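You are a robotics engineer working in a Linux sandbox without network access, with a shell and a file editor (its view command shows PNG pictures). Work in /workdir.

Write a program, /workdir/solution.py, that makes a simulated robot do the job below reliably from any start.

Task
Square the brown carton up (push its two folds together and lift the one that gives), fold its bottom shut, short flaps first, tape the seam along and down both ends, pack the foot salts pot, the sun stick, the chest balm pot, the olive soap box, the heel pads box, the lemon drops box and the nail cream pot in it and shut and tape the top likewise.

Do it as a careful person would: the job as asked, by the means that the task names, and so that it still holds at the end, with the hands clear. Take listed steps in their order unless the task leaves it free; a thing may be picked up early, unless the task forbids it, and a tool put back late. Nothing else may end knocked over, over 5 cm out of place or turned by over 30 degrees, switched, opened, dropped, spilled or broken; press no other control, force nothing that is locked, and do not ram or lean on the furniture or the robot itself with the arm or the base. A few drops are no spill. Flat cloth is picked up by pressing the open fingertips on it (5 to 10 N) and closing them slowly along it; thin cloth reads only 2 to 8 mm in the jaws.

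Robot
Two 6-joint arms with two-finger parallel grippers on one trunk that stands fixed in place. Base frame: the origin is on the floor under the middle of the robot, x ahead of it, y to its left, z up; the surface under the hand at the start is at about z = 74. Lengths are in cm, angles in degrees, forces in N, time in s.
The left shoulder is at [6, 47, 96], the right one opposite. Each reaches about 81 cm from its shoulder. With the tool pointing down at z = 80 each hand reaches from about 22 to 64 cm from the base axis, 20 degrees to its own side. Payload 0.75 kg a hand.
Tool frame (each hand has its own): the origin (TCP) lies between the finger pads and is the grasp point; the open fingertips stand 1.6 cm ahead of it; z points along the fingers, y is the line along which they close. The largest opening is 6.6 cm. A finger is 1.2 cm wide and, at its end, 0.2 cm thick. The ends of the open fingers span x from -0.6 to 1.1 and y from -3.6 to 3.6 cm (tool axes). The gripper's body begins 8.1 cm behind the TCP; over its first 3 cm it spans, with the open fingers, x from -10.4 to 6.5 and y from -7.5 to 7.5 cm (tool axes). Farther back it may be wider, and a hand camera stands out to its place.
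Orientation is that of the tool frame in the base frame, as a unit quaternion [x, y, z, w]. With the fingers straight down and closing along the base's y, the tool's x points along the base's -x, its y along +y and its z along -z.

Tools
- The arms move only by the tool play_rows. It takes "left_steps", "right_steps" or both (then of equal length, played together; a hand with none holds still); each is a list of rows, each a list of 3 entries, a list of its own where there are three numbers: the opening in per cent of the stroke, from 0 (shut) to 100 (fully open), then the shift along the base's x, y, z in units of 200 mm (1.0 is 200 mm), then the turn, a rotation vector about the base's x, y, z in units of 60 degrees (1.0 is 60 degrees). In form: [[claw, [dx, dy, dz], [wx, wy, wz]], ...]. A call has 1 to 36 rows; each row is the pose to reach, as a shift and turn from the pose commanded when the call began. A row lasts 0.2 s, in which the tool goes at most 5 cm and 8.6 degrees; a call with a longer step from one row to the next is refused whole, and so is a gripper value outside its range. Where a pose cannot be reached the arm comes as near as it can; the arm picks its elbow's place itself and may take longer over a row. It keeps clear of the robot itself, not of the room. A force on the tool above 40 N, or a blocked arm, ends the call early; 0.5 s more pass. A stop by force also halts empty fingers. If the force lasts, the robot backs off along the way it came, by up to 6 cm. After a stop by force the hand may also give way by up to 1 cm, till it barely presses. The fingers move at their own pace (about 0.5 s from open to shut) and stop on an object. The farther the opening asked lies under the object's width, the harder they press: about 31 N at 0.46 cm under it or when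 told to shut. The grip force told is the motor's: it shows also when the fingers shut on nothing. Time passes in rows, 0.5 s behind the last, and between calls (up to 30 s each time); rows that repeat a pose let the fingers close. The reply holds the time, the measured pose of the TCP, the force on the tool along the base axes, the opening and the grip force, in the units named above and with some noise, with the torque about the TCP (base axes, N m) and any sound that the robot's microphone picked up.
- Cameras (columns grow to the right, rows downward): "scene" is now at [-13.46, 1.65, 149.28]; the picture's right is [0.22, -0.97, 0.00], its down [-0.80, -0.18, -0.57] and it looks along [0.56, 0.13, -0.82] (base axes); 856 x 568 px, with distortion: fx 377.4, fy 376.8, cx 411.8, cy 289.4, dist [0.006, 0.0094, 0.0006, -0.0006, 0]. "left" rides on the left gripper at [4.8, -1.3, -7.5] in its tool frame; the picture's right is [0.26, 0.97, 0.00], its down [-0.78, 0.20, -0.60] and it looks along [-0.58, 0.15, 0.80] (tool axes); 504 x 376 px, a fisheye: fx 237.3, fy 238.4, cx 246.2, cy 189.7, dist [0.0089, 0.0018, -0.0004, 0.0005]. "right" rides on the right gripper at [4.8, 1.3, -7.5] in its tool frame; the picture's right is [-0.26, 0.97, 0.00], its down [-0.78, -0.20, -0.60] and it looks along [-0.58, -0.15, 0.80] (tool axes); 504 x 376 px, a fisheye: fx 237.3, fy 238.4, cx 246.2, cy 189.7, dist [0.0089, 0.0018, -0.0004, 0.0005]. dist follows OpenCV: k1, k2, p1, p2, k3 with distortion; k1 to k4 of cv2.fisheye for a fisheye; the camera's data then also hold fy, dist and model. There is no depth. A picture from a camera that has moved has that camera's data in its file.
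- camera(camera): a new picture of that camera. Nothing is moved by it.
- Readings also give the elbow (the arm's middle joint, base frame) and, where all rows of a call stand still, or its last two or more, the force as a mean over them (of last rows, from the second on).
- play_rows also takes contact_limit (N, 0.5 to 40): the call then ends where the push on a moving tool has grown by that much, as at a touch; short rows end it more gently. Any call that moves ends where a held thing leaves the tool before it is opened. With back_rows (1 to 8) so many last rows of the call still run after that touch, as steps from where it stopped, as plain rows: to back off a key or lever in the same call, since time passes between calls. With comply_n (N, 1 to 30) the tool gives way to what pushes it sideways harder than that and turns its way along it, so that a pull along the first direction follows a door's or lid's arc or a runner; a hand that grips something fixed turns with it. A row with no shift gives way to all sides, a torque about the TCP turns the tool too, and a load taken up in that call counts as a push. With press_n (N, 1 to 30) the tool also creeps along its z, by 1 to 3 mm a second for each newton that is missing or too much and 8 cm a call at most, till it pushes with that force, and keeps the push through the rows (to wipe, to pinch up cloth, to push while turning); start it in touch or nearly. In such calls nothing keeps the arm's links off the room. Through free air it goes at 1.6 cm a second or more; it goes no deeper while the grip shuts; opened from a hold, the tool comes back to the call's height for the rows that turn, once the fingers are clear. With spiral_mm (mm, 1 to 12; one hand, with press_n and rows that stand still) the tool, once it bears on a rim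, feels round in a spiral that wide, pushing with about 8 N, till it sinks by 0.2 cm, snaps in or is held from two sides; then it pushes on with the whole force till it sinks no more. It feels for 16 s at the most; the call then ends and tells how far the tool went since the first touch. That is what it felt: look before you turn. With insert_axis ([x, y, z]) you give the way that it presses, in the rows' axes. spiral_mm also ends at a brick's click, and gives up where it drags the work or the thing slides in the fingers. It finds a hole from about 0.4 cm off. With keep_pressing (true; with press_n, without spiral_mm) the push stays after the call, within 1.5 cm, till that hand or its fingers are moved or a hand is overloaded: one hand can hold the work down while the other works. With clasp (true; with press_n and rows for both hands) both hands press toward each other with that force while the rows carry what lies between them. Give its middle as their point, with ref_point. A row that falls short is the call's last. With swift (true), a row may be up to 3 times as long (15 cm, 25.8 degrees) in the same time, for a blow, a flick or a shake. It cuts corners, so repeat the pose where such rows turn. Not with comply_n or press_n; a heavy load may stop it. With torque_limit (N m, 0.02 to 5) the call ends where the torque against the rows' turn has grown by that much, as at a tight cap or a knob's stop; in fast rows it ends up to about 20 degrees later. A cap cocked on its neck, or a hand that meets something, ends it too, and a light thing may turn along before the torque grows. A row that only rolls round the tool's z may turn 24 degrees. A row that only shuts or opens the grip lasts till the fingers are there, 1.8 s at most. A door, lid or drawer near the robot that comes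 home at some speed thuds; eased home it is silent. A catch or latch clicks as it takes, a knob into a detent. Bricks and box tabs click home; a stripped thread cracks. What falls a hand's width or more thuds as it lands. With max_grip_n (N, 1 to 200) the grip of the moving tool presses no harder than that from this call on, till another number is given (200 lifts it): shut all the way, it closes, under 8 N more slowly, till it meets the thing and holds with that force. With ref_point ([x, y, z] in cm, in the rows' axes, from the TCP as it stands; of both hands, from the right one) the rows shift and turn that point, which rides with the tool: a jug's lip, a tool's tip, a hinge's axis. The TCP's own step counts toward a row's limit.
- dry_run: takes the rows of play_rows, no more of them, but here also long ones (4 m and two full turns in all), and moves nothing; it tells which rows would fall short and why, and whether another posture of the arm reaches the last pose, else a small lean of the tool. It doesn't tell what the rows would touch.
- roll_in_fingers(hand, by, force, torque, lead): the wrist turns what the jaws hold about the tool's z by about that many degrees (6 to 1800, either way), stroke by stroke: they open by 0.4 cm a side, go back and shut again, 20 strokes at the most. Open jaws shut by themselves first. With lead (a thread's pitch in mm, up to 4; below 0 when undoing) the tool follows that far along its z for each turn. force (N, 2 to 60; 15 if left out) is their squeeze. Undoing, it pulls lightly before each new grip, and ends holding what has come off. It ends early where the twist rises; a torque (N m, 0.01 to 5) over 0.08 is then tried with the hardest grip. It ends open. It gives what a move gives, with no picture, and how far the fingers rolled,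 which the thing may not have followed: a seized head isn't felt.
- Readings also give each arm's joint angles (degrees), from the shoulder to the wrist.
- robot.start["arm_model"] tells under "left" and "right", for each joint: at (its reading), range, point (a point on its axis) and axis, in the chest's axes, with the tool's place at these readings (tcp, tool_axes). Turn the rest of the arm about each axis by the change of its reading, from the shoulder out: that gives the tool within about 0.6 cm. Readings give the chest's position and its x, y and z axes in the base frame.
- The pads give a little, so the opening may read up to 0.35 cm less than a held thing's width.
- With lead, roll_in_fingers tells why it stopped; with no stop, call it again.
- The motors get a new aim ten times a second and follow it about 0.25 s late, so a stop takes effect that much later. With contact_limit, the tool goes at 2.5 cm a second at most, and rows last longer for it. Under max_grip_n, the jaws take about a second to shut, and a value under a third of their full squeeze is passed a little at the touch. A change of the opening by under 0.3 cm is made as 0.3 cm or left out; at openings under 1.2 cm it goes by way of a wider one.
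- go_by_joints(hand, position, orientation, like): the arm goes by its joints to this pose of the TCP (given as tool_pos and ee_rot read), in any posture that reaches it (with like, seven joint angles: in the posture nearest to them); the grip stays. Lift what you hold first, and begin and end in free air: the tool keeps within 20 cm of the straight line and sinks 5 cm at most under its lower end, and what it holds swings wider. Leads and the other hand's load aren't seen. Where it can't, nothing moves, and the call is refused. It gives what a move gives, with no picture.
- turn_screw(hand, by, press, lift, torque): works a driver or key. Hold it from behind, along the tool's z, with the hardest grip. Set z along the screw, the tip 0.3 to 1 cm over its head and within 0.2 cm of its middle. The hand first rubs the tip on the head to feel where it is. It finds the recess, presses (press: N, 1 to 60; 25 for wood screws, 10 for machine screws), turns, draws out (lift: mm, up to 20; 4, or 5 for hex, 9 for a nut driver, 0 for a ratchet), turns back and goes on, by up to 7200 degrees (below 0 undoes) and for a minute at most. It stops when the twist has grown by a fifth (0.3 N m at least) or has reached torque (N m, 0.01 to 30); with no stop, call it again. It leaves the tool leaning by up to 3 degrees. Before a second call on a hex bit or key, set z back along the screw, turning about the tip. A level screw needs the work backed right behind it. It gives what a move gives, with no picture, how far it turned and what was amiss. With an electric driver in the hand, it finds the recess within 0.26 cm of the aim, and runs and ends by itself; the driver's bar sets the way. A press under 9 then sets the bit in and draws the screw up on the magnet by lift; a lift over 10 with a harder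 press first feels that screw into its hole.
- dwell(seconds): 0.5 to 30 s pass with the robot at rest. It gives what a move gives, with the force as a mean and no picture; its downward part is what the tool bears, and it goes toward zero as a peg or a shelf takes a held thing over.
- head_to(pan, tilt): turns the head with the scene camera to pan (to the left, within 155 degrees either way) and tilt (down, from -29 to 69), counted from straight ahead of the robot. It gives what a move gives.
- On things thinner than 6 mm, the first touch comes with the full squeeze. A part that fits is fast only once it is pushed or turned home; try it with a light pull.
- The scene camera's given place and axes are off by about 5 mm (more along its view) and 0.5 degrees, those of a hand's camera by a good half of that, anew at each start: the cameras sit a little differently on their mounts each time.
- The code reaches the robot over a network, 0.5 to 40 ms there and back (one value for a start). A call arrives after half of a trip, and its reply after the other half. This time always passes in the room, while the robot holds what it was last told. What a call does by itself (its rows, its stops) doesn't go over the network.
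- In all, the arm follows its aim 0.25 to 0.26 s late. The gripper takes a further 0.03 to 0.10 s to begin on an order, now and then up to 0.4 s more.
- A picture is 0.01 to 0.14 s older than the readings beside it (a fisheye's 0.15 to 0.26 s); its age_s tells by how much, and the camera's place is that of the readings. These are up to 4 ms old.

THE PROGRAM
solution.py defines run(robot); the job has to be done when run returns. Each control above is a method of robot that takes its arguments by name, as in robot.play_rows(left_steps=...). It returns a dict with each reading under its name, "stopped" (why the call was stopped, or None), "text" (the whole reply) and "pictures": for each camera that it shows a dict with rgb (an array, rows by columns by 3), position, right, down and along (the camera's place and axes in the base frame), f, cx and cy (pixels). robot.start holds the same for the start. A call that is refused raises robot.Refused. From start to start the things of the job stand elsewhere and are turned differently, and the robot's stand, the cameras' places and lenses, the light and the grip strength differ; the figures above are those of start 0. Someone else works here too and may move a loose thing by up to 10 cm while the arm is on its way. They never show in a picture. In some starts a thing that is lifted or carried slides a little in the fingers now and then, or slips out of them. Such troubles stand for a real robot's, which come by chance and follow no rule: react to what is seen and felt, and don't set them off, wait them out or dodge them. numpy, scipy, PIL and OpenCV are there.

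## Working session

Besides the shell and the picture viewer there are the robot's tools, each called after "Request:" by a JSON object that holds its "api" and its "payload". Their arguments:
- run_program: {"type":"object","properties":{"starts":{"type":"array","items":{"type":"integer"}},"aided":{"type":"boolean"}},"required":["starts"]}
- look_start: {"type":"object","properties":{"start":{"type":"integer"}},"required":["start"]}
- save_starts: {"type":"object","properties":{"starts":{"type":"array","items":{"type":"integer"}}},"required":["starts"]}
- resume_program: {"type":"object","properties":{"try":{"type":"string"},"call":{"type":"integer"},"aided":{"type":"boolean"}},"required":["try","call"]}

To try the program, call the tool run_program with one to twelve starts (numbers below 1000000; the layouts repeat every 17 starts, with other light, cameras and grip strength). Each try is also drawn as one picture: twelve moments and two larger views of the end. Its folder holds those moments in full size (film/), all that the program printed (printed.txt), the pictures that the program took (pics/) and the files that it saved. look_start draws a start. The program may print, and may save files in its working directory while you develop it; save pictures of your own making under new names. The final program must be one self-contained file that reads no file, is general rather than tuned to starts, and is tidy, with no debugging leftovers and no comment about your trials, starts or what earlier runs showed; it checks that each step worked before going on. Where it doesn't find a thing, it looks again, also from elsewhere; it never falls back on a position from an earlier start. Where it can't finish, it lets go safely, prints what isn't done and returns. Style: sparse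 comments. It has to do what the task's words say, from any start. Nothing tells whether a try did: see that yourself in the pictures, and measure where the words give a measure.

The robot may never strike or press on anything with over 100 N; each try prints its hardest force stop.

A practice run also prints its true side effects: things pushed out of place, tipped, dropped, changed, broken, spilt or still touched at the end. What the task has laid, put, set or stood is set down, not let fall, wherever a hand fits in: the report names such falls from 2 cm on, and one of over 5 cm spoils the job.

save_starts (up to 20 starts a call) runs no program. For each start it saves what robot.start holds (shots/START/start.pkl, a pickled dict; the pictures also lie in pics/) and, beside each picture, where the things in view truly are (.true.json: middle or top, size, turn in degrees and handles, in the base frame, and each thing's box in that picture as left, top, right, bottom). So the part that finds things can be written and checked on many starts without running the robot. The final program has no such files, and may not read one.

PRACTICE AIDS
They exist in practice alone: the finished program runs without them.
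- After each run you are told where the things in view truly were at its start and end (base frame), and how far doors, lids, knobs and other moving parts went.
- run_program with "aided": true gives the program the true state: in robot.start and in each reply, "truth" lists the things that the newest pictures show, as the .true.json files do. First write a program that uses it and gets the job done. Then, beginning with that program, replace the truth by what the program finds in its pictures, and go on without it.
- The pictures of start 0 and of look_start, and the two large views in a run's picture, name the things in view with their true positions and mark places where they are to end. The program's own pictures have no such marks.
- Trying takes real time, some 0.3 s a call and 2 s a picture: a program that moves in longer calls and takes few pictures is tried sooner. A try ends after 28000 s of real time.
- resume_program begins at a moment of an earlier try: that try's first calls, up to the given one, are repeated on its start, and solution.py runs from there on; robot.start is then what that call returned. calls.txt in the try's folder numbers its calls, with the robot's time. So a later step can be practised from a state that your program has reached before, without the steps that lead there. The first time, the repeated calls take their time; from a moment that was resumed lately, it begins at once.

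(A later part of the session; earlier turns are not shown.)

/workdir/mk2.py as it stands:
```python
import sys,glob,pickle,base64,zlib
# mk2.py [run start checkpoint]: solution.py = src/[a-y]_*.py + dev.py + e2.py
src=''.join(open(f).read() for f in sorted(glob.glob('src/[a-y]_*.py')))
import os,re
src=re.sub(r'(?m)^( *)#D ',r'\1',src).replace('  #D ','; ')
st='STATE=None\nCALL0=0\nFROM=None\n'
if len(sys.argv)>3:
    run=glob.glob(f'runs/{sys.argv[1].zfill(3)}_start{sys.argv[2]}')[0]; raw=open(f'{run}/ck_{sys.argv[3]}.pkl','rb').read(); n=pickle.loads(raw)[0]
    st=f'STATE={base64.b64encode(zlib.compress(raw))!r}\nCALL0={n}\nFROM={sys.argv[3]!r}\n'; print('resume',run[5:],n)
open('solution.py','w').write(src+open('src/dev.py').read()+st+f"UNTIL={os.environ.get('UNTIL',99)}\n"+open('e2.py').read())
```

```bash
cd /workdir; cat src/m_job.py; cat src/dev.py
```

```text
# ---------------------------------------------------------------- the job

class Job(Packer):
    def stages(self):
        return [('finding the bench', self.get_ready), ('clearing the goods out of the way', self.clear_bench),
                ('squaring the carton up', self.square_up), ('standing it up', self.stand_up),
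                ('folding and taping its bottom', self.seal), ('turning it over', self.turn_over),
                ('packing the goods', self.pack_all), ('folding and taping its top', self.seal),
                ('drawing the hands back', lambda: self.park(self.left, self.right))]

    def withdraw(self):
        """After a mishap the hands let go and draw back."""
        if self.right.load:
            self.put_gun_back()
        for arm in (self.left, self.right):
            with contextlib.suppress(Failed):
                self.let_go(arm)
                self.park(arm)

    def do(self, stage):
        """Does a stage, and after a mishap goes on with it from what is then seen. Returns the trouble that is left."""
        for tries_left in (3, 2, 1, 0):
            try:
                stage()
                return None
            except Failed as trouble:
                with contextlib.suppress(Failed):
                    self.withdraw()
                    if self.carton and tries_left:
                        self.see_carton()
                if not tries_left or self.right.load:
                    return trouble
                print(f'Once more: {trouble}.')


def run(robot):
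    job = Job(robot)
    stages = job.stages()
    for i, (_, stage) in enumerate(stages):
        trouble = job.do(stage)
        if trouble:
            print(f'Stopped, because {trouble}. Not done: {"; ".join(name for name, _ in stages[i:])}.')
            return
    print('The carton is packed, shut and taped.')
import pickle, base64, zlib
np.set_printoptions(precision=2, suppress=True, linewidth=160)
def fm(v, n=1): return '(' + ','.join(f'{x:.{n}f}' for x in v) + ')'
say=print
def print(*a,**k):
    with open('log.txt','a') as o: say(*a,file=o,**k)
    if a and isinstance(a[0],str) and a[0][:4] in ('STOP','SHOR','Once'): say(*[str(x)[:90] for x in a])
class Spy:
    """dev wrapper: keeps the newest truth, logs everything"""
    def __init__(s, robot): s.merge = None; s._r = robot; s.start = robot.start; s.Refused = robot.Refused; s.T = {}; s.last = robot.start; s.n = CALL0; s.tag = ''; s.note(robot.start)
    def note(s, r):
        if r.get('truth'): s.T = {t['name'].replace('brown carton ', ''): t for t in r['truth']}
        if s.merge is not None and r.get('truth'): s.merge.update(s.T)
        if 'time_s' in r: s.last = r
    def __getattr__(s, k):
        f = getattr(s._r, k)
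        def g(**a):
            r = f(**a); s.n += 1; s.note(r)
            if r.get('stopped'): print('STOP', s.n, r['stopped'][:150])
            for key in r:
                if 'reach' in key: print('SHORT', s.n, key[:10], r[key])
            if k == 'camera':
                c = r['pictures'][a['camera']]
                with open('shots.pkl', 'ab') as o: pickle.dump((s.n, s.tag, a['camera'], {**c, 'rgb': cv2.imencode('.png', c['rgb'])[1]}, r.get('truth'), {k: v for k, v in s.last.items() if k not in ('pictures', 'text', 'truth')}), o)
            return r
        return g
def flatten(o,seen):
    if isinstance(o,(Spy,View)): return None
    if isinstance(o,tuple) and hasattr(o,'_fields'): return ('#T',type(o).__name__,[flatten(x,seen) for x in o])
    if type(o).__name__ in globals() and hasattr(o,'__dict__') and not isinstance(o,np.ndarray):
        if id(o) in seen: return ('#R',id(o))
        seen.add(id(o)); return ('#O',type(o).__name__,id(o),{k:flatten(v,seen) for k,v in o.__dict__.items() if not callable(v)})
    if isinstance(o,dict): return {k:flatten(v,seen) for k,v in o.items()}
    if isinstance(o,(list,tuple)): return type(o)(flatten(x,seen) for x in o)
    return o
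def unflatten(o,seen):
    if isinstance(o,tuple) and o and isinstance(o[0],str) and o[0][:1]=='#':
        if o[0]=='#T': return globals()[o[1]](*[unflatten(x,seen) for x in o[2]])
        if o[0]=='#R': return seen[o[1]]
        x=seen[o[2]]=object.__new__(globals()[o[1]]); x.__dict__.update({k:unflatten(v,seen) for k,v in o[3].items()}); return x
    if isinstance(o,dict): return {k:unflatten(v,seen) for k,v in o.items()}
    if isinstance(o,(list,tuple)): return type(o)(unflatten(x,seen) for x in o)
    return o
def save(j,name): pickle.dump((j.body.robot.n,flatten(j,set())),open(f'ck_{name}.pkl','wb'))
def restore(blob,robot):
    j=unflatten(pickle.loads(zlib.decompress(base64.b64decode(blob)))[1],{}); j.body.robot=robot; return j
def flaps(b):
    return ' '.join(f"{''.join(w[0] for w in n.split()[:2])}={t['now']:.0f}" for n, t in sorted(b.robot.T.items()) if 'flap' in n)
def tbox(b, end='bottom'):
    T = b.robot.T; P = {k: vec(*T[f'{k} {end} flap']['pivot']) for k in ('left', 'right', 'front', 'back') if f'{k} {end} flap' in T}
    if 'left' in P and 'right' in P: c = (P['left'] + P['right']) / 2; n = unit((P['left'] - P['right']) * vec(1, 1, 0))
    else: c = (P['front'] + P['back']) / 2 - .4 * Z; n = unit(np.cross(Z, P['back'] - P['front']))
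    return c, n * np.sign(n @ vec(-.5, 1, 0))
def guntrue(b):
    t = b.robot.T['red tape gun']; h = vec(*t['handles'][0]); d = unit(vec(*t['centre']) - h)
    w = unit(np.cross(d, -b.right.pose.R[:, 1])); u = turn(-10.2 * w) @ d; G = np.column_stack([u, np.cross(w, u), w])
    return h + 23.5 * u - 3.3 * G[:, 1], G
END='bottom'
def tcart(T):
    """true state from the truth list: walls and flaps"""
    s=''
    for n in ('left wall','right wall'):
        if n in T: s=f"a={T[n]['now']:.0f}"; break
    else:
        if 'back wall' in T: s=f"a={180-T['back wall']['now']:.0f}"
    s+=' '+' '.join(f"{''.join(w[0] for w in n.split()[:2])}={t['now']:.0f}" for n,t in sorted(T.items()) if 'flap' in n and (abs(t['now'])>1.5 or END in n))
    if 'brown carton' in T: t=T['brown carton']; s+=f" C{t['centre']} y{t['yaw']} t{t['tilt']}"
    return s
def dev(j,tag,cam='scene'):
    r=j.body.robot; r.tag=tag; r.camera(camera=cam)
    print(r.n,tag,*[f"{a.side[0]}{fm(a.pose.p-a.aim.p)}o{a.opening:.1f}" for a in (j.left,j.right)],tcart(r.T),*j.body.sounds); j.body.sounds=[]
Job.dev=dev
_see=Folder.see_carton
def see_logged(j,*arms):
    r=j.body.robot; r.tag='seen'; r.merge={}; c=_see(j,*arms); T,r.merge=r.merge,None; print(r.n,'seen',fm(j.carton.numbers),f'{j.score:.0f} |',tcart(T)); arms or save(j,f'c{r.n}'); return c
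Folder.see_carton=see_logged
def seen(j,*arms): return j.see_carton(*arms)
def gunlog(j,tag):
    r=j.body.robot; r.tag=str(tag); r.camera(camera='scene'); c=j.carton; a=j.right; h=j.gun_hold
    s=f'{r.n} {tag} read{fm((a.pose.p+a.pose.R@(-h.p@h.R)-c.top)@c.R)}'
    try:
        c1,n1=tbox(j.body,END)
        if 'left '+END+' flap' not in r.T and not ('front '+END+' flap' in r.T): raise KeyError
        j.tb=c1,n1
    except KeyError: c1,n1=getattr(j,'tb',(c.top,c.R[:,1]))
    if 'red tape gun' in r.T:
        o,G=guntrue(j.body); B=np.column_stack([np.cross(n1,Z),n1,Z]); u=G[:,0]@B; ut=G[:,0]@a.pose.R
        s+=f' true{fm((o-c1)@B)} lean{atan(-u[1],-u[2]):.0f} side{57*u[0]:.0f} droop{atan(ut[2],ut[0]):.0f} box{fm(((c1-c.top)@c.R)[:2])}'
    print(s,flaps(j.body)[:17],*j.body.sounds); j.body.sounds=[]
_take=Body.take
def take_logged(s,reply):
    row=[]
    for h,a in s.arms.items():
        q=np.delete(vec(*reply[h+'_joint angles']),2); qc=min(inverse(h,a.sent.p,a.sent.R) or [q],key=lambda x:np.abs(wrap(x-q)).max())
        if h+'_ft_force' in reply: row.append((h,q,wrap(qc-q),vec(*reply[h+'_ft_force']),vec(*reply[h+'_wrist_torque']),a.aim.push))
    if isinstance(s.robot,Spy):
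        with open('forces.pkl','ab') as o: pickle.dump((s.robot.n,reply['stopped'],row),o)
    return _take(s,reply)
Body.take=take_logged
_track=Item.track
def track_logged(it,view):
    was=it.centre; ok=_track(it,view); JOB and itemlog(JOB,it,was,ok); return ok
Item.track=track_logged; JOB=None
def itemlog(j,it,was,ok):
    r=j.body.robot; t=r.T.get(it.name); R=j.carton.R if j.carton else np.eye(3)
    print(r.n,it.name[:4],ok,f'{it.score:.2f}',fm(it.centre),'seen',fm((it.centre-was)@R),f'tilt{it.tilt:.0f}',*(['true',fm((vec(*t['centre'])+(CX,0,0)-was)@R),f"tilt{t['tilt']}"] if t else []))
CX=-.3
def cartonlog(j,c,score,views):
    r=j.body.robot; print(r.n,'carton',fm(c.numbers),f'{score:.0f}',r.T.get('inside',{}).get('top'),r.T.get('inside',{}).get('yaw'))
def holdlog(j,it,arm,hold,h):
    r=j.body.robot; P=arm.pose; a,b=it.held(P,hold),it.held(P,h); t=r.T.get(it.name)
    print(r.n,'hold',it.name[:4],f'{it.score:.2f} o{arm.opening:.1f}',fm((b.centre-a.centre)@P.R),f'tilt{b.tilt:.0f}',*(['true',fm((vec(*t['centre'])+(CX,0,0)-a.centre)@P.R),f"tilt{t['tilt']}"] if t else []))
_pers=Porter.persevere
def pers(j,*a):
    ok=_pers(j,*a); save(j,f'c{j.body.robot.n}'); return ok
Porter.persevere=pers
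def safe(f):
    def g(*a):
        try: return f(*a)
        except Exception as e: print('logger',f.__name__,repr(e))
    return g
itemlog,holdlog,cartonlog,gunlog,tcart=map(safe,(itemlog,holdlog,cartonlog,gunlog,tcart)); Job.dev=safe(dev)
_inspect=Bench.inspect
def inspect_logged(j,it,view):
    r=j.body.robot; r.tag='inspect'; ok=_inspect(j,it,view); t=r.T.get(it.name); print(r.n,'inspect',it.name[:4],ok,fm(it.centre),f'tilt{it.tilt:.0f}',*([t['centre'],t['tilt']] if t else [])); return ok
Bench.inspect=inspect_logged
```

```bash
cd /workdir; python mk2.py; cat e2.py; cat src/a_geom.py src/b_space.py
```

```text
def run(robot):
    global END,JOB
    robot=Spy(robot); j=restore(STATE,robot) if STATE else Job(robot); JOB=j; S=j.stages(); j.stage=getattr(j,'stage',0)
    for k,v in vars(Job(robot)).items(): vars(j).setdefault(k,v)
    for it in j.items: vars(it).setdefault('lost_at',None)
    try:
        while j.stage<min(len(S),UNTIL):
            END='top' if j.stage>4 else 'bottom'; print('==',S[j.stage][0]); t=j.do(S[j.stage][1])
            if t: raise t
            j.stage+=1; save(j,f's{j.stage}')
    except Exception as e:
        import traceback; print(traceback.format_exc()); say('FAILED',j.stage,repr(e),[f.name for f in traceback.extract_tb(e.__traceback__)][1:])
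    say('stage',j.stage,'call',robot.n,f'cpu {time.process_time():.0f}')
"""Squares up, folds, tapes, packs and seals a carton with two soft arms. Units: cm, degrees, N."""
import contextlib
import copy
import functools
import itertools
import math
import time
from collections import namedtuple

import cv2
import numpy as np
from scipy.optimize import least_squares
from scipy.spatial.distance import cdist
from scipy.spatial.transform import Rotation

SIDE = {'left': 1, 'right': -1}
X, Y, Z = np.eye(3)
Pose = namedtuple('Pose', 'p R grip push', defaults=(None, None))


class Failed(Exception):
    pass


# ---------------------------------------------------------------- geometry

def vec(*a):
    return np.array(a, float)


def unit(v):
    return np.asarray(v, float) / np.linalg.norm(v)


def sin(a):
    return np.sin(np.radians(a))


def cos(a):
    return np.cos(np.radians(a))


def atan(y, x):
    return np.degrees(np.arctan2(y, x))


def wrap(a, period=360):
    return (a + period / 2) % period - period / 2


def turn(rotvec):
    return Rotation.from_rotvec(np.radians(rotvec)).as_matrix()


def turn_of(R):
    return np.degrees(Rotation.from_matrix(R).as_rotvec())


def rx(a):
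    c, s = math.cos(math.radians(a)), math.sin(math.radians(a))
    return np.array([[1, 0, 0], [0, c, -s], [0, s, c]])


def ry(a):
    c, s = math.cos(math.radians(a)), math.sin(math.radians(a))
    return np.array([[c, 0, s], [0, 1, 0], [-s, 0, c]])


def rz(a):
    c, s = math.cos(math.radians(a)), math.sin(math.radians(a))
    return np.array([[c, -s, 0], [s, c, 0], [0, 0, 1]])


def frame(z, y):
    z = unit(z)
    y = unit(y - z * (y @ z))
    return np.column_stack([np.cross(y, z), y, z])


DOWN = frame(-Z, Y)
TIP = 1.6


def tip_at(point, R, grip=None, push=None):
    return Pose(np.asarray(point, float) - TIP * R[:, 2], R, grip, push)


def shifted(pose, by):
    return pose._replace(p=pose.p + by)




# ---------------------------------------------------------------- clearance

TABLE, BOARD, BOOTH = 74.0, 74.9, 63
Block = namedtuple('Block', 'centre axes half')
CUBE = np.array(list(itertools.product((-1, 1), repeat=3)))
PALM = np.array([(x, y, -9.6, 1.5) for x in (-1, 1) for y in np.linspace(-5.8, 5.8, 6)] +
                [(3, 0, -9.6, 1.6), (5.1, 0, -8.4, 1.9), (-5, 0, -13.5, 1.6), (-8.4, 0, -12, 2.5), (-10, 0, -13.3, 2.5),
                 (0, 0, -13, 3.2), (0, 0, -16.5, 3.4), (0, 0, -20, 3.8)])
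FINGERS = np.array([(x * (.5 + .13 * d), y * (.1 + .2 * d), TIP - d, .1 + .2 * d)
                    for d in (.1, 1, 2, 3.2, 4.6, 6.4) for y in (1, -1) for x in (1, -1)])


def between_corners(low, high):
    return Block((vec(*low) + high) / 2, np.eye(3), (vec(*high) - low) / 2)


def furniture(middle):
    """Table, platform, the arms' feet and the booth's walls, for a booth round that y."""
    return [between_corners(*corners) for corners in (
        ((-50, -99, 0), (120, 99, TABLE)), ((-50, -99, 0), (18.8, 99, 83.3)),
        ((0, 40, 0), (13, 54, 99)), ((0, -54, 0), (13, -40, 99)),
        ((-50, middle + BOOTH - .5, 0), (120, 150, 200)), ((-50, -150, 0), (120, middle - BOOTH + .5, 200)))]


def hand_balls(pose, grip, fingers=True):
    """The hand as balls, each a row of its middle and radius."""
    balls = np.vstack([PALM, FINGERS + np.outer(np.sign(FINGERS[:, 1]), (0, grip / 2, 0, 0))]) if fingers else PALM
    return carried(balls, pose)


def carried(balls, pose):
    return np.column_stack([pose.p + balls[:, :3] @ pose.R.T, balls[:, 3]])


def padded(balls):
    """All but the fingers keep some more distance."""
    return balls + np.outer(balls[:, 3] > 1.45, (0, 0, 0, .7))


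def gap(balls, blocks):
    if not blocks:
        return np.inf
    centre, axes, half = map(np.array, zip(*blocks))
    d = np.abs((balls[:, :3] - centre[:, None]) @ axes) - half[:, None]
    return (np.sqrt((np.maximum(d, 0) ** 2).sum(2)) + np.minimum(d.max(2), 0) - balls[:, 3]).min()


def gap_between(a, b):
    return (cdist(a[:, :3], b[:, :3]) - a[:, 3:] - b[:, 3]).min()


def route(free, a, b, detour):
    """Joint postures from a to b between which the arm is free, or None. The detour is the last resort."""
    def clear(u, v):
        n = math.ceil(np.abs(v - u).max() / 2.5) + 1
        return all(free(u + (v - u) * i / n) for i in sorted(range(1, n), key=lambda i: -(i & -i)))

    def length(*way):
        return np.linalg.norm(np.diff([a, *way, b], axis=0) * (2, 2, 2, 1, 1, .5), axis=1).sum()

    if clear(a, b):
        return [b]
    rng = np.random.default_rng(0)
    spread = rng.uniform(6, 35, (500, 1)) * (1, 1, 1, 1.3, 1.3, 1.5)
    vias = a + (b - a) * rng.uniform(-.1, 1.1, (500, 1)).clip(0, 1) + rng.normal(0, spread)
    from_a, to_b = [], []
    for via in sorted(filter(free, [*vias, *detour]), key=length):
        first, second = clear(a, via), clear(via, b)
        if first and second:
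            return [via, b]
        from_a += [via] * first
        to_b += [via] * second
        if min(len(from_a), len(to_b)) > 15:
            break
    for u, v in sorted(itertools.product(from_a[:20], to_b[:20]), key=lambda pair: length(*pair)):
        if clear(u, v):
            return [u, v, b]
    way, rest = [a], [*from_a[:3], *filter(free, detour), *to_b[:3], b]
    while rest:
        reached = [i for i, via in enumerate(rest) if clear(way[-1], via)]
        if not reached:
            return None
        way, rest = way + [rest[reached[-1]]], rest[reached[-1] + 1:]
    return way[1:]


# ---------------------------------------------------------------- cameras

UNSEEN = .4


def lens(side):
    """A hand camera's place and axes (right, down, along) in the tool frame."""
    k = SIDE[side]
    return vec(4.8, -1.3 * k, -7.5), upright(np.column_stack([(.26 * k, .97, 0), (-.78, .2 * k, -.6), (-.58, .15 * k, .8)]))


def upright(axes):
    u, _, v = np.linalg.svd(axes)
    return u @ v


def disc(radius):
    return cv2.getStructuringElement(cv2.MORPH_ELLIPSE, (2 * radius + 1,) * 2)


class View:
    def __init__(self, picture, wood=None):
        self.rgb, self.wood, self.hues = picture['rgb'], wood, {}
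        self.p = vec(*picture['position'])
        self.R = upright(np.column_stack([picture[k] for k in ('right', 'down', 'along')]))
        self.focal = vec(picture['f'], picture['fy'])
        self.middle = vec(picture['cx'], picture['cy'])
        self.dist = vec(*picture['dist'])
        self.fisheye = picture['model'] == 'fisheye'
        level = np.log(cv2.GaussianBlur(self.rgb.astype(np.float32), (0, 0), .7) + 12)
        red, green, blue = np.moveaxis(level, -1, 0)
        self.tone = np.dstack([level.mean(2), 2 * (red - green), 1.5 * (green - blue)])
        dark = self.rgb.max(2) < .36 * np.percentile(self.rgb.max(2), 90)
        self.clear = 1 - cv2.dilate(cv2.morphologyEx(dark.astype(np.uint8), cv2.MORPH_OPEN, disc(5)), disc(3))

    def slopes(self):
        dx, dy = (cv2.Sobel(self.tone, cv2.CV_32F, *order, scale=1 / 8) * self.clear[..., None] for order in ((1, 0), (0, 1)))
        return np.dstack([(dx * dx).sum(2), (dx * dy).sum(2), (dy * dy).sum(2)])

    def shares(self):
        return hue_maps(self, self.wood)

    def hue(self, names):
        """How far each pixel has one of these hues; where something else is in front, that is left open."""
        if names not in self.hues:
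            share = sum(self.shares[name] for name in names) + UNSEEN * sum(self.shares[name] for name in GAUDY - set(names))
            self.hues[names] = np.where(self.clear, share, np.float32(UNSEEN))
        return self.hues[names]

    def hide(self, *blocks):
        for block in blocks:
            corners = block.centre + (CUBE * block.half) @ block.axes.T
            if ((corners - self.p) @ self.R[:, 2] > 1).all():
                cv2.fillConvexPoly(self.clear, cv2.convexHull(self.project(corners).astype(np.int32)), 0)

    def nudged(self, error):
        return self.p + error[:3], turn(error[3:]) @ self.R

    def project(self, points, eye=None):
        p, R = eye or (self.p, self.R)
        x, y, z = np.moveaxis((np.asarray(points, float) - p) @ R, -1, 0)
        k = self.dist
        if self.fisheye:
            r = np.hypot(x, y) + 1e-9
            t = np.arctan2(r, z)
            s = t * (1 + t ** 2 * (k[0] + t ** 2 * (k[1] + t ** 2 * (k[2] + t ** 2 * k[3])))) / r
            u, v = x * s, y * s
        else:
            x, y = x / np.maximum(z, 1e-3), y / np.maximum(z, 1e-3)
            r2 = np.minimum(x * x + y * y, 4)
            s = 1 + r2 * (k[0] + r2 * (k[1] + r2 * k[4]))
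            u = x * s + 2 * k[2] * x * y + k[3] * (r2 + 2 * x * x)
            v = y * s + k[2] * (r2 + 2 * y * y) + 2 * k[3] * x * y
        return np.stack([u, v], -1) * self.focal + self.middle

    def rays(self, pixels):
        K = np.array([[self.focal[0], 0, self.middle[0]], [0, self.focal[1], self.middle[1]], [0, 0, 1]])
        undo = cv2.fisheye.undistortPoints if self.fisheye else cv2.undistortPoints
        flat = undo(np.asarray(pixels, float).reshape(-1, 1, 2), K, self.dist)[:, 0]
        return np.column_stack([flat, np.ones(len(flat))]) @ self.R.T

    def on_level(self, pixels, z):
        d = self.rays(pixels)
        return self.p + d * ((z - self.p[2]) / d[:, 2:])
```

Request:
{"api": "run_program", "payload": {"starts": [5,7,8,9,10,11], "aided": true}}

```text
start 5: the program ran to its end; ended at 1310 s after 860 calls; force stops 1, the hardest at 66 N; side effects: none; picture: runs/104_start5/film.png
truly, at the start (base frame, cm): brown carton middle [41.3, 10.5, 75.1], turned -89.0 degrees; foot salts pot middle [55.7, 35.1, 78.6], turned -176.0 degrees; brown carton inside top [36.8, 10.4, 82.7], turned -89.0 degrees; sun stick middle [57.9, -1.1, 78.8], turned 156.0 degrees; chest balm pot middle [57.7, 21.5, 77.0], turned 74.0 degrees; olive soap box middle [32.0, 35.4, 78.6], turned -146.0 degrees; heel pads box middle [51.1, -19.1, 78.4], turned -47.0 degrees; lemon drops box middle [41.5, -21.5, 77.9], turned 69.0 degrees; nail cream pot middle [43.6, 31.5, 77.4], turned 128.0 degrees; brown carton back bottom flap middle [32.7, -4.6, 76.0], turned to 0.0 degrees (shut 90.0, open 0.0); brown carton back wall middle [41.6, -4.5, 76.0], turned to 178.0 degrees (shut 90.0, open 0.0); packing board middle [41.5, 3.0, 74.4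], turned -89.0 degrees; brown carton back top flap middle [50.5, -4.3, 76.0], turned to 0.0 degrees (shut 90.0, open 0.0); brown carton front bottom flap middle [32.4, 10.3, 75.1], turned to 0.0 degrees (shut 90.0, open 0.0); brown carton left bottom flap middle [32.7, 13.9, 75.7], turned to 0.0 degrees (shut 90.0, open 0.0); brown carton left wall middle [41.2, 14.0, 75.7], turned to 2.0 degrees (shut 90.0, open 0.0)
truly, at the end (base frame, cm): brown carton middle [46.7, -6.1, 80.1], turned -46.0 degrees; red tape gun middle [43.8, -36.0, 77.8], turned -1.0 degrees; brown carton back top flap middle [38.8, -14.5, 85.2], turned to 90.2 degrees (shut 90.0, open 0.0); brown carton right top flap middle [46.5, -17.0, 84.8], turned to 90.0 degrees (shut 90.0, open 0.0); brown carton back wall middle [36.1, -17.2, 80.1], turned to 91.7 degrees (shut 90.0, open 0.0); brown carton front top flap middle [44.0, -8.8, 85.2], turned to 90.3 degrees (shut 90.0, open 0.0); brown carton left top flap middle [36.3, -6.3, 84.8], turned to 89.9 degrees (shut 90.0, open 0.0)
truly, parts that move: brown carton back bottom flap turns from 90 (shut) to 0 (open) degrees: 0 at the start, -7.6 to 90.4 on the way, 90.1 at the end; brown carton back wall turns from 90 (shut) to 0 (open) degrees: 178 at the start, 45 to 178 on the way, 91.7 at the end; brown carton back top flap turns from 90 (shut) to 0 (open) degrees: 0 at the start, -102.7 to 90.3 on the way, 90.2 at the end; brown carton front bottom flap turns from 90 (shut) to 0 (open) degrees: 0 at the start, -3.1 to 90.3 on the way, 90 at the end; brown carton left bottom flap turns from 90 (shut) to 0 (open) degrees: 0 at the start, 0 to 111.5 on the way, 89.8 at the end; brown carton left wall turns from 90 (shut) to 0 (open)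 degrees: 2 at the start, 2 to 96.7 on the way, 88.3 at the end; brown carton left top flap turns from 90 (shut) to 0 (open) degrees: 0 at the start, 0 to 101.7 on the way, 89.9 at the end; brown carton front top flap turns from 90 (shut) to 0 (open) degrees: 0 at the start, -92.2 to 90.3 on the way, 90.3 at the end
STOP 241 stopped in row 11 (right hand): the force on the tool passed its limit at 66 N (the readin
stage 9 call 860 cpu 55

start 7: the program ran to its end; ended at 1847 s after 1212 calls; force stops 3, the hardest at 48 N; side effects: none; picture: runs/104_start7/film.png
truly, at the start (base frame, cm): foot salts pot middle [47.0, 15.7, 78.6], turned 97.0 degrees; brown carton inside top [35.9, 0.4, 82.7], turned -88.0 degrees; sun stick middle [70.4, -29.2, 77.9], turned 131.0 degrees; chest balm pot middle [48.6, 28.5, 77.0], turned 85.0 degrees; olive soap box middle [33.9, 24.2, 78.6], turned -146.0 degrees; heel pads box middle [47.6, -27.4, 78.4], turned -174.0 degrees; lemon drops box middle [32.7, -30.1, 77.9], turned 178.0 degrees; nail cream pot middle [41.8, 26.6, 77.4], turned -167.0 degrees; brown carton left bottom flap middle [31.8, 3.8, 75.7], turned to 0.0 degrees (shut 90.0, open 0.0); brown carton left wall middle [40.3, 4.1, 75.7], turned to 2.0 degrees (shut 90.0, open 0.0); brown carton front bottom flap middle [31.5, 0.3, 75.1], turned to 0.0 degrees (shut 90.0, open 0.0); brown carton left top flap middle [48.8, 4.4, 75.7], turned to 0.0 degrees (shut 90.0, open 0.0); brown carton back bottom flap middle [32.0, -14.7, 76.0], turned to 0.0 degrees (shut 90.0, open 0.0); brown carton front top flap middle [49.3, 0.9, 75.1], turned to 0.0 degrees (shut 90.0, open 0.0); packing board middle [40.7, -6.9, 74.4], turned -88.0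 degrees; brown carton back wall middle [40.9, -14.4, 76.0], turned to 178.0 degrees (shut 90.0, open 0.0)
truly, at the end (base frame, cm): brown carton middle [46.6, -5.8, 80.1], turned -44.0 degrees; foot salts pot middle [49.0, -13.6, 79.4], turned -145.0 degrees; brown carton inside top [41.3, -11.4, 75.7], turned -44.0 degrees; sun stick middle [54.0, -57.5, 77.9], turned -49.0 degrees; chest balm pot middle [38.3, -13.6, 77.4], turned 67.0 degrees; olive soap box middle [27.7, 9.2, 78.6], turned 89.0 degrees; heel pads box middle [33.3, -9.1, 79.1], turned -2.0 degrees; lemon drops box middle [43.6, -18.1, 78.6], turned 0.0 degrees; nail cream pot middle [44.7, -8.4, 77.8], turned -96.0 degrees; brown carton back top flap middle [33.9, -19.0, 87.7], turned to -49.8 degrees (shut 90.0, open 0.0); red tape gun middle [43.2, -46.1, 77.8], turned 1.0 degrees; brown carton right top flap middle [49.3, -19.1, 88.6], turned to 0.0 degrees (shut 90.0, open 0.0); brown carton back wall middle [35.9, -16.9, 80.1], turned to 90.0 degrees (shut 90.0, open 0.0); brown carton right wall middle [49.3, -19.1, 80.1], turned to 90.0 degrees (shut 90.0, open 0.0); brown carton left top flap middle [33.2, -3.6, 88.6], turned to -0.0 degrees (shut 90.0, open 0.0); brown carton right bottom flap middle [46.6, -16.5, 75.4], turned to 89.8 degrees (shut 90.0, open 0.0)
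truly, parts that move: brown carton left bottom flap turns from 90 (shut) to 0 (open) degrees: 0 at the start, 0 to 111.8 on the way, 89.8 at the end; brown carton left wall turns from 90 (shut) to 0 (open) degrees: 2 at the start, 2 to 97.4 on the way, 90 at the end; brown carton front bottom flap turns from 90 (shut) to 0 (open) degrees: 0 at the start, -1.6 to 90.3 on the way, 90 at the end; brown carton left top flap turns from 90 (shut) to 0 (open) degrees: 0 at the start, 0 to 0 on the way, -0 at the end; brown carton back bottom flap turns from 90 (shut) to 0 (open) degrees: 0 at the start, -7.3 to 90.3 on the way, 90.1 at the end; brown carton front top flap turns from 90 (shut) to 0 (open) degrees: 0 at the start, -88.2 to 1.7 on the way, -44.4 at the end; brown carton back wall turns from 90 (shut) to 0 (open) degrees: 178 at the start, 45 to 178 on the way, 90 at the end; brown carton back top flap turns from 90 (shut) to 0 (open) degrees: 0 at the start, -98.4 to 1.9 on the way, -49.8 at the end
STOP 345 stopped in row 3 (left hand): the force on the tool passed its limit at 40 N (the readings
STOP 349 stopped in row 3 (left hand): the force on the tool passed its limit at 48 N (the readings
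STOP 352 stopped in row 1 (left hand): the force on the tool passed its limit at 40 N (the readings
Once more: the olive soap box is not where it was.
Once more: the olive soap box is not where it was.
Once more: the olive soap box is not where it was.
Once more: the olive soap box is not where it was.
Once more: the olive soap box is not where it was.
Once more: the olive soap box could not be packed.
Once more: the olive soap box is not where it was.
Once more: the olive soap box is not where it was.
Once more: the olive soap box is not where it was.
Once more: the olive soap box is not where it was.
Once more: the olive soap box is not where it was.
Once more: the olive soap box is not where it was.
Once more: the olive soap box could not be packed.
Once more: the olive soap box is not where it was.
Once more: the olive soap box is not where it was.
Once more: the olive soap box is not where it was.
Once more: the olive soap box is not where it was.
Once more: the olive soap box is not where it was.
Once more: the olive soap box is not where it was.
Once more: the olive soap box could not be packed.
Once more: the olive soap box is not where it was.
Once more: the olive soap box is not where it was.
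Once more: the olive soap box is not where it was.
Once more: the olive soap box is not where it was.
Once more: the olive soap box is not where it was.
Once more: the olive soap box is not where it was.
FAILED 6 Failed('the olive soap box could not be packed') ['do', 'pack_all']
stage 6 call 1212 cpu 71

start 8: the program ran to its end; ended at 1671 s after 1102 calls; force stops 1, the hardest at 50 N; side effects: none; picture: runs/104_start8/film.png
truly, at the start (base frame, cm): foot salts pot middle [64.7, 23.3, 77.7], turned 23.0 degrees; brown carton inside top [36.6, 6.1, 82.7], turned -89.0 degrees; sun stick middle [55.3, -23.6, 78.8], turned -44.0 degrees; chest balm pot middle [57.1, 0.1, 77.0], turned -83.0 degrees; olive soap box middle [39.2, 20.6, 78.6], turned -152.0 degrees; heel pads box middle [66.7, -36.7, 77.5], turned 65.0 degrees; lemon drops box middle [29.4, -25.5, 77.9], turned 26.0 degrees; nail cream pot middle [37.3, 30.8, 77.4], turned 126.0 degrees; brown carton left bottom flap middle [32.5, 9.5, 75.7], turned to 0.0 degrees (shut 90.0, open 0.0); brown carton back bottom flap middle [32.5, -9.0, 76.0], turned to 0.0 degrees (shut 90.0, open 0.0); brown carton left wall middle [41.0, 9.7, 75.7], turned to 2.0 degrees (shut 90.0, open 0.0); brown carton front bottom flap middle [32.2, 6.0, 75.1], turned to 0.0 degrees (shut 90.0, open 0.0); brown carton back wall middle [41.3, -8.8, 76.0], turned to 178.0 degrees (shut 90.0, open 0.0); brown carton left top flap middle [49.5, 9.8, 75.7], turned to 0.0 degrees (shut 90.0, open 0.0); packing board middle [41.2, -1.3, 74.4], turned -89.0 degrees; brown carton back top flap middle [50.2, -8.7, 76.0], turned to 0.0 degrees (shut 90.0, open 0.0)
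truly, at the end (base frame, cm): brown carton middle [45.3, -6.7, 80.1], turned -44.0 degrees; foot salts pot middle [47.5, -14.9, 79.4], turned -8.0 degrees; brown carton inside top [40.0, -12.2, 75.7], turned -44.0 degrees; sun stick middle [45.3, -52.8, 77.9], turned -136.0 degrees; chest balm pot middle [37.1, -14.5, 77.4], turned 90.0 degrees; olive soap box middle [28.1, 8.9, 78.6], turned -2.0 degrees; heel pads box middle [32.3, -10.0, 79.1], turned -2.0 degrees; lemon drops box middle [42.2, -18.8, 78.6], turned 179.0 degrees; nail cream pot middle [43.2, -9.1, 77.8], turned -135.0 degrees; brown carton back top flap middle [32.4, -19.8, 87.6], turned to -51.4 degrees (shut 90.0, open 0.0); brown carton right top flap middle [48.0, -20.0, 88.6], turned to -0.4 degrees (shut 90.0, open 0.0); red tape gun middle [42.7, -40.3, 77.8], turned 0.0 degrees; brown carton back wall middle [34.5, -17.6, 80.1], turned to 89.6 degrees (shut 90.0, open 0.0); brown carton right wall middle [47.9, -20.0, 80.1], turned to 90.4 degrees (shut 90.0, open 0.0); brown carton left top flap middle [31.9, -4.4, 88.6], turned to 0.0 degrees (shut 90.0, open 0.0); brown carton right bottom flap middle [45.2, -17.3, 75.5], turned to 89.8 degrees (shut 90.0, open 0.0)
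truly, parts that move: brown carton left bottom flap turns from 90 (shut) to 0 (open) degrees: 0 at the start, 0 to 111.9 on the way, 89.8 at the end; brown carton back bottom flap turns from 90 (shut) to 0 (open) degrees: 0 at the start, -8.5 to 90.3 on the way, 90.1 at the end; brown carton left wall turns from 90 (shut) to 0 (open) degrees: 2 at the start, 2 to 95.9 on the way, 90.4 at the end; brown carton front bottom flap turns from 90 (shut) to 0 (open) degrees: 0 at the start, -2.2 to 90.3 on the way, 90.1 at the end; brown carton back wall turns from 90 (shut) to 0 (open) degrees: 178 at the start, 45 to 178 on the way, 89.6 at the end; brown carton left top flap turns from 90 (shut) to 0 (open) degrees: 0 at the start, 0 to 0 on the way, 0 at the end; brown carton back top flap turns from 90 (shut) to 0 (open) degrees: 0 at the start, -100.6 to 0.9 on the way, -51.4 at the end; brown carton front top flap turns from 90 (shut) to 0 (open) degrees: 0 at the start, -83.4 to 0.7 on the way, -42 at the end
STOP 198 stopped in row 7 (right hand): the force on the tool passed its limit at 50 N (the reading
Once more: the hand met something at the lemon drops box.
Once more: the olive soap box is not where it was.
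Once more: the olive soap box is not where it was.
Once more: the olive soap box is not where it was.
Once more: the olive soap box is not where it was.
Once more: the olive soap box is not where it was.
Once more: the olive soap box could not be packed.
Once more: the olive soap box is not where it was.
Once more: the olive soap box is not where it was.
Once more: the olive soap box is not where it was.
Once more: the olive soap box is not where it was.
Once more: the olive soap box is not where it was.
Once more: the olive soap box is not where it was.
Once more: the olive soap box could not be packed.
Once more: the olive soap box is not where it was.
Once more: the olive soap box is not where it was.
Once more: the olive soap box is not where it was.
Once more: the olive soap box is not where it was.
Once more: the olive soap box is not where it was.
Once more: the olive soap box is not where it was.
Once more: the olive soap box could not be packed.
Once more: the olive soap box is not where it was.
Once more: the olive soap box is not where it was.
Once more: the olive soap box is not where it was.
Once more: the olive soap box is not where it was.
Once more: the olive soap box is not where it was.
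Once more: the olive soap box is not where it was.
FAILED 6 Failed('the olive soap box could not be packed') ['do', 'pack_all']
stage 6 call 1102 cpu 62

start 9: the program ran to its end; ended at 1612 s after 1080 calls; force stops 0; side effects: none; picture: runs/104_start9/film.png
truly, at the start (base frame, cm): foot salts pot middle [65.2, 18.2, 76.2], turned -88.0 degrees; brown carton inside top [37.9, 2.1, 82.7], turned -89.0 degrees; sun stick middle [66.9, -30.4, 75.8], turned -87.0 degrees; chest balm pot middle [59.3, 0.0, 77.0], turned -126.0 degrees; olive soap box middle [35.3, 18.3, 78.6], turned 94.0 degrees; heel pads box middle [48.5, -30.9, 78.4], turned -76.0 degrees; lemon drops box middle [40.1, -29.5, 77.9], turned -6.0 degrees; nail cream pot middle [30.6, 30.1, 77.4], turned -136.0 degrees; brown carton back bottom flap middle [33.7, -13.0, 76.0], turned to 0.0 degrees (shut 90.0, open 0.0); brown carton back wall middle [42.6, -12.8, 76.0], turned to 178.0 degrees (shut 90.0, open 0.0); brown carton left bottom flap middle [33.9, 5.5, 75.7], turned to 0.0 degrees (shut 90.0, open 0.0); packing board middle [42.5, -5.3, 74.4], turned -89.0 degrees; brown carton front bottom flap middle [33.5, 2.0, 75.1], turned to 0.0 degrees (shut 90.0, open 0.0); brown carton left wall middle [42.3, 5.7, 75.7], turned to 2.0 degrees (shut 90.0, open 0.0); brown carton back top flap middle [51.5, -12.7, 76.0], turned to 0.0 degrees (shut 90.0, open 0.0); brown carton left top flap middle [50.8, 5.8, 75.7], turned to 0.0 degrees (shut 90.0, open 0.0)
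truly, at the end (base frame, cm): brown carton middle [45.9, -6.1, 80.1], turned -44.0 degrees; foot salts pot middle [48.4, -14.3, 79.4], turned -60.0 degrees; brown carton inside top [40.6, -11.6, 75.7], turned -44.0 degrees; sun stick middle [53.6, -56.3, 77.9], turned 140.0 degrees; chest balm pot middle [37.2, -14.0, 77.4], turned 73.0 degrees; olive soap box middle [29.2, 8.9, 78.6], turned -179.0 degrees; heel pads box middle [33.1, -9.3, 79.1], turned -3.0 degrees; lemon drops box middle [42.8, -18.5, 78.6], turned 179.0 degrees; nail cream pot middle [44.4, -8.7, 77.8], turned 173.0 degrees; brown carton back top flap middle [33.2, -19.3, 87.6], turned to -51.5 degrees (shut 90.0, open 0.0); brown carton right top flap middle [48.6, -19.5, 88.6], turned to -0.0 degrees (shut 90.0, open 0.0); red tape gun middle [43.8, -44.4, 77.8], turned 0.0 degrees; brown carton back wall middle [35.3, -17.2, 80.1], turned to 90.8 degrees (shut 90.0, open 0.0); brown carton right wall middle [48.6, -19.5, 80.1], turned to 89.2 degrees (shut 90.0, open 0.0); brown carton left top flap middle [32.6, -3.8, 88.6], turned to 0.0 degrees (shut 90.0, open 0.0); brown carton right bottom flap middle [45.9, -16.8, 75.5], turned to 89.8 degrees (shut 90.0, open 0.0)
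truly, parts that move: brown carton back bottom flap turns from 90 (shut) to 0 (open) degrees: 0 at the start, -20.2 to 90.4 on the way, 90.1 at the end; brown carton back wall turns from 90 (shut) to 0 (open) degrees: 178 at the start, 45 to 178 on the way, 90.8 at the end; brown carton left bottom flap turns from 90 (shut) to 0 (open) degrees: 0 at the start, 0 to 112.1 on the way, 89.8 at the end; brown carton front bottom flap turns from 90 (shut) to 0 (open) degrees: 0 at the start, -24.2 to 90.3 on the way, 90.1 at the end; brown carton left wall turns from 90 (shut) to 0 (open) degrees: 2 at the start, 2 to 96.7 on the way, 89.2 at the end; brown carton back top flap turns from 90 (shut) to 0 (open) degrees: 0 at the start, -101.2 to 1.8 on the way, -51.5 at the end; brown carton left top flap turns from 90 (shut) to 0 (open) degrees: 0 at the start, 0 to 0 on the way, 0 at the end; brown carton front top flap turns from 90 (shut) to 0 (open) degrees: 0 at the start, -87.9 to 0.6 on the way, -44.3 at the end
Once more: the olive soap box is not where it was.
Once more: the olive soap box is not where it was.
Once more: the olive soap box is not where it was.
Once more: the olive soap box is not where it was.
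Once more: the olive soap box is not where it was.
Once more: the olive soap box could not be packed.
Once more: the olive soap box is not where it was.
Once more: the olive soap box is not where it was.
Once more: the olive soap box is not where it was.
Once more: the olive soap box is not where it was.
Once more: the olive soap box is not where it was.
Once more: the olive soap box is not where it was.
Once more: the olive soap box could not be packed.
Once more: the olive soap box is not where it was.
Once more: the olive soap box is not where it was.
Once more: the olive soap box is not where it was.
Once more: the olive soap box is not where it was.
Once more: the olive soap box is not where it was.
Once more: the olive soap box is not where it was.
Once more: the olive soap box could not be packed.
Once more: the olive soap box is not where it was.
Once more: the olive soap box is not where it was.
Once more: the olive soap box is not where it was.
Once more: the olive soap box is not where it was.
Once more: the olive soap box is not where it was.
Once more: the olive soap box is not where it was.
FAILED 6 Failed('the olive soap box could not be packed') ['do', 'pack_all']
stage 6 call 1080 cpu 62

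start 10: the program ran to its end; ended at 414 s after 293 calls; force stops 0; side effects: none; picture: runs/104_start10/film.png
truly, at the start (base frame, cm): foot salts pot middle [70.1, 21.8, 77.7], turned 72.0 degrees; brown carton inside top [36.7, 8.5, 82.7], turned -89.0 degrees; sun stick middle [51.7, -22.4, 78.8], turned -165.0 degrees; chest balm pot middle [47.2, 36.0, 77.0], turned 31.0 degrees; olive soap box middle [34.9, 35.7, 78.6], turned -119.0 degrees; heel pads box middle [61.7, -5.1, 76.3], turned -89.0 degrees; lemon drops box middle [29.6, -26.9, 77.9], turned 7.0 degrees; nail cream pot middle [39.9, 23.8, 77.4], turned -113.0 degrees; brown carton back bottom flap middle [32.6, -6.6, 76.0], turned to 0.0 degrees (shut 90.0, open 0.0); brown carton back wall middle [41.5, -6.4, 76.0], turned to 178.0 degrees (shut 90.0, open 0.0); packing board middle [41.3, 1.1, 74.4], turned -89.0 degrees; brown carton front bottom flap middle [32.2, 8.4, 75.1], turned to 0.0 degrees (shut 90.0, open 0.0); brown carton back top flap middle [50.4, -6.2, 76.0], turned to 0.0 degrees (shut 90.0, open 0.0); brown carton left bottom flap middle [32.5, 11.9, 75.7], turned to 0.0 degrees (shut 90.0, open 0.0); brown carton left wall middle [41.0, 12.1, 75.7], turned to 2.0 degrees (shut 90.0, open 0.0); brown carton front top flap middle [50.0, 8.8, 75.1], turned to 0.0 degrees (shut 90.0, open 0.0)
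truly, at the end (base frame, cm): foot salts pot middle [53.4, 43.2, 78.6], turned 111.0 degrees; brown carton inside top [36.7, 8.5, 82.7], turned -89.0 degrees; sun stick middle [51.9, -50.1, 77.9], turned 104.0 degrees; chest balm pot middle [45.4, 43.0, 77.0], turned -149.0 degrees; olive soap box middle [29.5, 35.4, 78.6], turned 0.0 degrees; heel pads box middle [61.7, -5.1, 76.3], turned -89.0 degrees; lemon drops box middle [43.2, -50.2, 77.0], turned 179.0 degrees; nail cream pot middle [31.4, 42.9, 77.4], turned -22.0 degrees; red tape gun middle [43.6, -37.8, 77.8], turned 1.0 degrees; brown carton left bottom flap middle [32.5, 11.9, 75.7], turned to 0.0 degrees (shut 90.0, open 0.0); brown carton left wall middle [41.0, 12.1, 75.7], turned to 2.0 degrees (shut 90.0, open 0.0); brown carton right bottom flap middle [33.1, -10.1, 75.3], turned to -0.0 degrees (shut 90.0, open 0.0)
truly, parts that move: brown carton back bottom flap turns from 90 (shut) to 0 (open) degrees: 0 at the start, 0 to 0 on the way, 0 at the end; brown carton back wall turns from 90 (shut) to 0 (open) degrees: 178 at the start, 178 to 178 on the way, 178 at the end; brown carton front bottom flap turns from 90 (shut) to 0 (open) degrees: 0 at the start, 0 to 0 on the way, 0 at the end; brown carton back top flap turns from 90 (shut) to 0 (open) degrees: 0 at the start, 0 to 0 on the way, 0 at the end; brown carton left bottom flap turns from 90 (shut) to 0 (open) degrees: 0 at the start, 0 to 0 on the way, 0 at the end; brown carton left wall turns from 90 (shut) to 0 (open) degrees: 2 at the start, 2 to 2 on the way, 2 at the end; brown carton front top flap turns from 90 (shut) to 0 (open) degrees: 0 at the start, 0 to 0 on the way, 0 at the end; brown carton left top flap turns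 from 90 (shut) to 0 (open) degrees: 0 at the start, 0 to 0 on the way, 0 at the end
e the heel pads box.
Once more: no hand can take the heel pads box.
Once more: no hand can take the heel pads box.
Once more: no hand can take the heel pads box.
Once more: no hand can take the heel pads box.
Once more: no hand can take the heel pads box.
Once more: no hand can take the heel pads box.
Once more: no hand can take the heel pads box.
Once more: no hand can take the heel pads box.
Once more: no hand can take the heel pads box.
Once more: no hand can take the heel pads box.
Once more: the heel pads box could not be cleared out of the way.
Once more: no hand can take the heel pads box.
Once more: no hand can take the heel pads box.
Once more: no hand can take the heel pads box.
Once more: no hand can take the heel pads box.
Once more: no hand can take the heel pads box.
Once more: no hand can take the heel pads box.
Once more: no hand can take the heel pads box.
Once more: no hand can take the heel pads box.
Once more: no hand can take the heel pads box.
Once more: no hand can take the heel pads box.
Once more: no hand can take the heel pads box.
Once more: no hand can take the heel pads box.
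Once more: the heel pads box could not be cleared out of the way.
Once more: no hand can take the heel pads box.
Once more: no hand can take the heel pads box.
Once more: no hand can take the heel pads box.
Once more: no hand can take the heel pads box.
Once more: no hand can take the heel pads box.
Once more: no hand can take the heel pads box.
Once more: no hand can take the heel pads box.
Once more: no hand can take the heel pads box.
Once more: no hand can take the heel pads box.
Once more: no hand can take the heel pads box.
Once more: no hand can take the heel pads box.
Once more: no hand can take the heel pads box.
Once more: the heel pads box could not be cleared out of the way.
Once more: no hand can take the heel pads box.
Once more: no hand can take the heel pads box.
Once more: no hand can take the heel pads box.
Once more: no hand can take the heel pads box.
Once more: no hand can take the heel pads box.
Once more: no hand can take the heel pads box.
Once more: no hand can take the heel pads box.
Once more: no hand can take the heel pads box.
Once more: no hand can take the heel pads box.
Once more: no hand can take the heel pads box.
Once more: no hand can take the heel pads box.
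Once more: no hand can take the heel pads box.
FAILED 1 Failed('the heel pads box could not be cleared out of the way') ['do', 'clear_bench']
stage 1 call 293 cpu 27

start 11: the program ran to its end; ended at 1292 s after 870 calls; force stops 3, the hardest at 40 N; side effects: none; picture: runs/104_start11/film.png
truly, at the start (base frame, cm): brown carton middle [36.0, 4.5, 75.1], turned -89.0 degrees; foot salts pot middle [65.3, 24.2, 77.7], turned -146.0 degrees; brown carton inside top [31.6, 4.3, 82.7], turned -89.0 degrees; sun stick middle [45.9, -26.5, 78.8], turned 3.0 degrees; chest balm pot middle [41.8, 32.9, 77.0], turned -137.0 degrees; olive soap box middle [30.7, 31.7, 78.6], turned 161.0 degrees; heel pads box middle [59.6, -22.9, 75.4], turned 88.0 degrees; lemon drops box middle [26.0, -27.9, 77.9], turned -58.0 degrees; nail cream pot middle [36.2, 21.4, 77.4], turned -169.0 degrees; brown carton back wall middle [36.4, -10.5, 76.0], turned to 178.0 degrees (shut 90.0, open 0.0); brown carton back bottom flap middle [27.5, -10.7, 76.0], turned to 0.0 degrees (shut 90.0, open 0.0); brown carton back top flap middle [45.3, -10.3, 76.0], turned to 0.0 degrees (shut 90.0, open 0.0); packing board middle [36.2, -3.0, 74.4], turned -89.0 degrees; brown carton front bottom flap middle [27.1, 4.2, 75.1], turned to 0.0 degrees (shut 90.0, open 0.0); brown carton left wall middle [35.9, 8.0, 75.7], turned to 2.0 degrees (shut 90.0, open 0.0); brown carton left bottom flap middle [27.5, 7.8, 75.7], turned to 0.0 degrees (shut 90.0, open 0.0)
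truly, at the end (base frame, cm): brown carton middle [49.4, -11.2, 80.1], turned -40.0 degrees; foot salts pot middle [52.4, -19.1, 79.4], turned 128.0 degrees; sun stick middle [45.7, -18.0, 79.3], turned 115.0 degrees; lemon drops box middle [47.3, -23.5, 78.6], turned 4.0 degrees; nail cream pot middle [47.7, -14.1, 77.7], turned 72.0 degrees; brown carton back top flap middle [40.1, -22.3, 88.9], turned to 13.6 degrees (shut 90.0, open 0.0); red tape gun middle [37.8, -42.2, 77.8], turned 0.0 degrees; brown carton back wall middle [39.5, -23.0, 80.1], turned to 89.8 degrees (shut 90.0, open 0.0); brown carton right top flap middle [50.2, -21.9, 85.7], turned to 77.1 degrees (shut 90.0, open 0.0); brown carton left top flap middle [38.7, -12.3, 85.5], turned to 79.5 degrees (shut 90.0, open 0.0); brown carton right wall middle [53.0, -24.3, 80.1], turned to 90.2 degrees (shut 90.0, open 0.0); brown carton front top flap middle [48.9, -11.8, 89.0], turned to 10.8 degrees (shut 90.0, open 0.0); brown carton left wall middle [35.9, -9.9, 80.1], turned to 90.2 degrees (shut 90.0, open 0.0); brown carton right bottom flap middle [50.1, -21.8, 75.4], turned to 89.7 degrees (shut 90.0, open 0.0)
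truly, parts that move: brown carton back wall turns from 90 (shut) to 0 (open) degrees: 178 at the start, 45 to 178 on the way, 89.8 at the end; brown carton back bottom flap turns from 90 (shut) to 0 (open) degrees: 0 at the start, -8.2 to 90.3 on the way, 90.1 at the end; brown carton back top flap turns from 90 (shut) to 0 (open) degrees: 0 at the start, -100.3 to 62.1 on the way, 13.6 at the end; brown carton front bottom flap turns from 90 (shut) to 0 (open) degrees: 0 at the start, -2.2 to 90.3 on the way, 90 at the end; brown carton left wall turns from 90 (shut) to 0 (open) degrees: 2 at the start, 2 to 96.6 on the way, 90.2 at the end; brown carton left bottom flap turns from 90 (shut) to 0 (open) degrees: 0 at the start, 0 to 111.7 on the way, 89.8 at the end; brown carton left top flap turns from 90 (shut) to 0 (open) degrees: 0 at the start, 0 to 101.7 on the way, 79.5 at the end; brown carton front top flap turns from 90 (shut) to 0 (open) degrees: 0 at the start, -92.7 to 53.4 on the way, 10.8 at the end
Once more: the olive soap box is not where it was.
STOP 782 stopped in row 3 (left hand): the force on the tool passed its limit at 40 N (the readings
STOP 786 stopped in row 3 (left hand): the force on the tool passed its limit at 40 N (the readings
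STOP 790 stopped in row 3 (left hand): the force on the tool passed its limit at 40 N (the readings
SHORT 807 left hand  row 23 (row 23: the arm would meet the robot's body; short by 0.4 cm and 0.0 degrees)
Once more: the arms have no room to move the carton.
Once more: the arms have no room to move the carton.
Once more: the arms have no room to move the carton.
FAILED 7 Failed('the arms have no room to move the carton') ['do', 'seal', 'make_ready_to_fold', 'put_in_place', 'clasp_and_move']
stage 7 call 870 cpu 56
```

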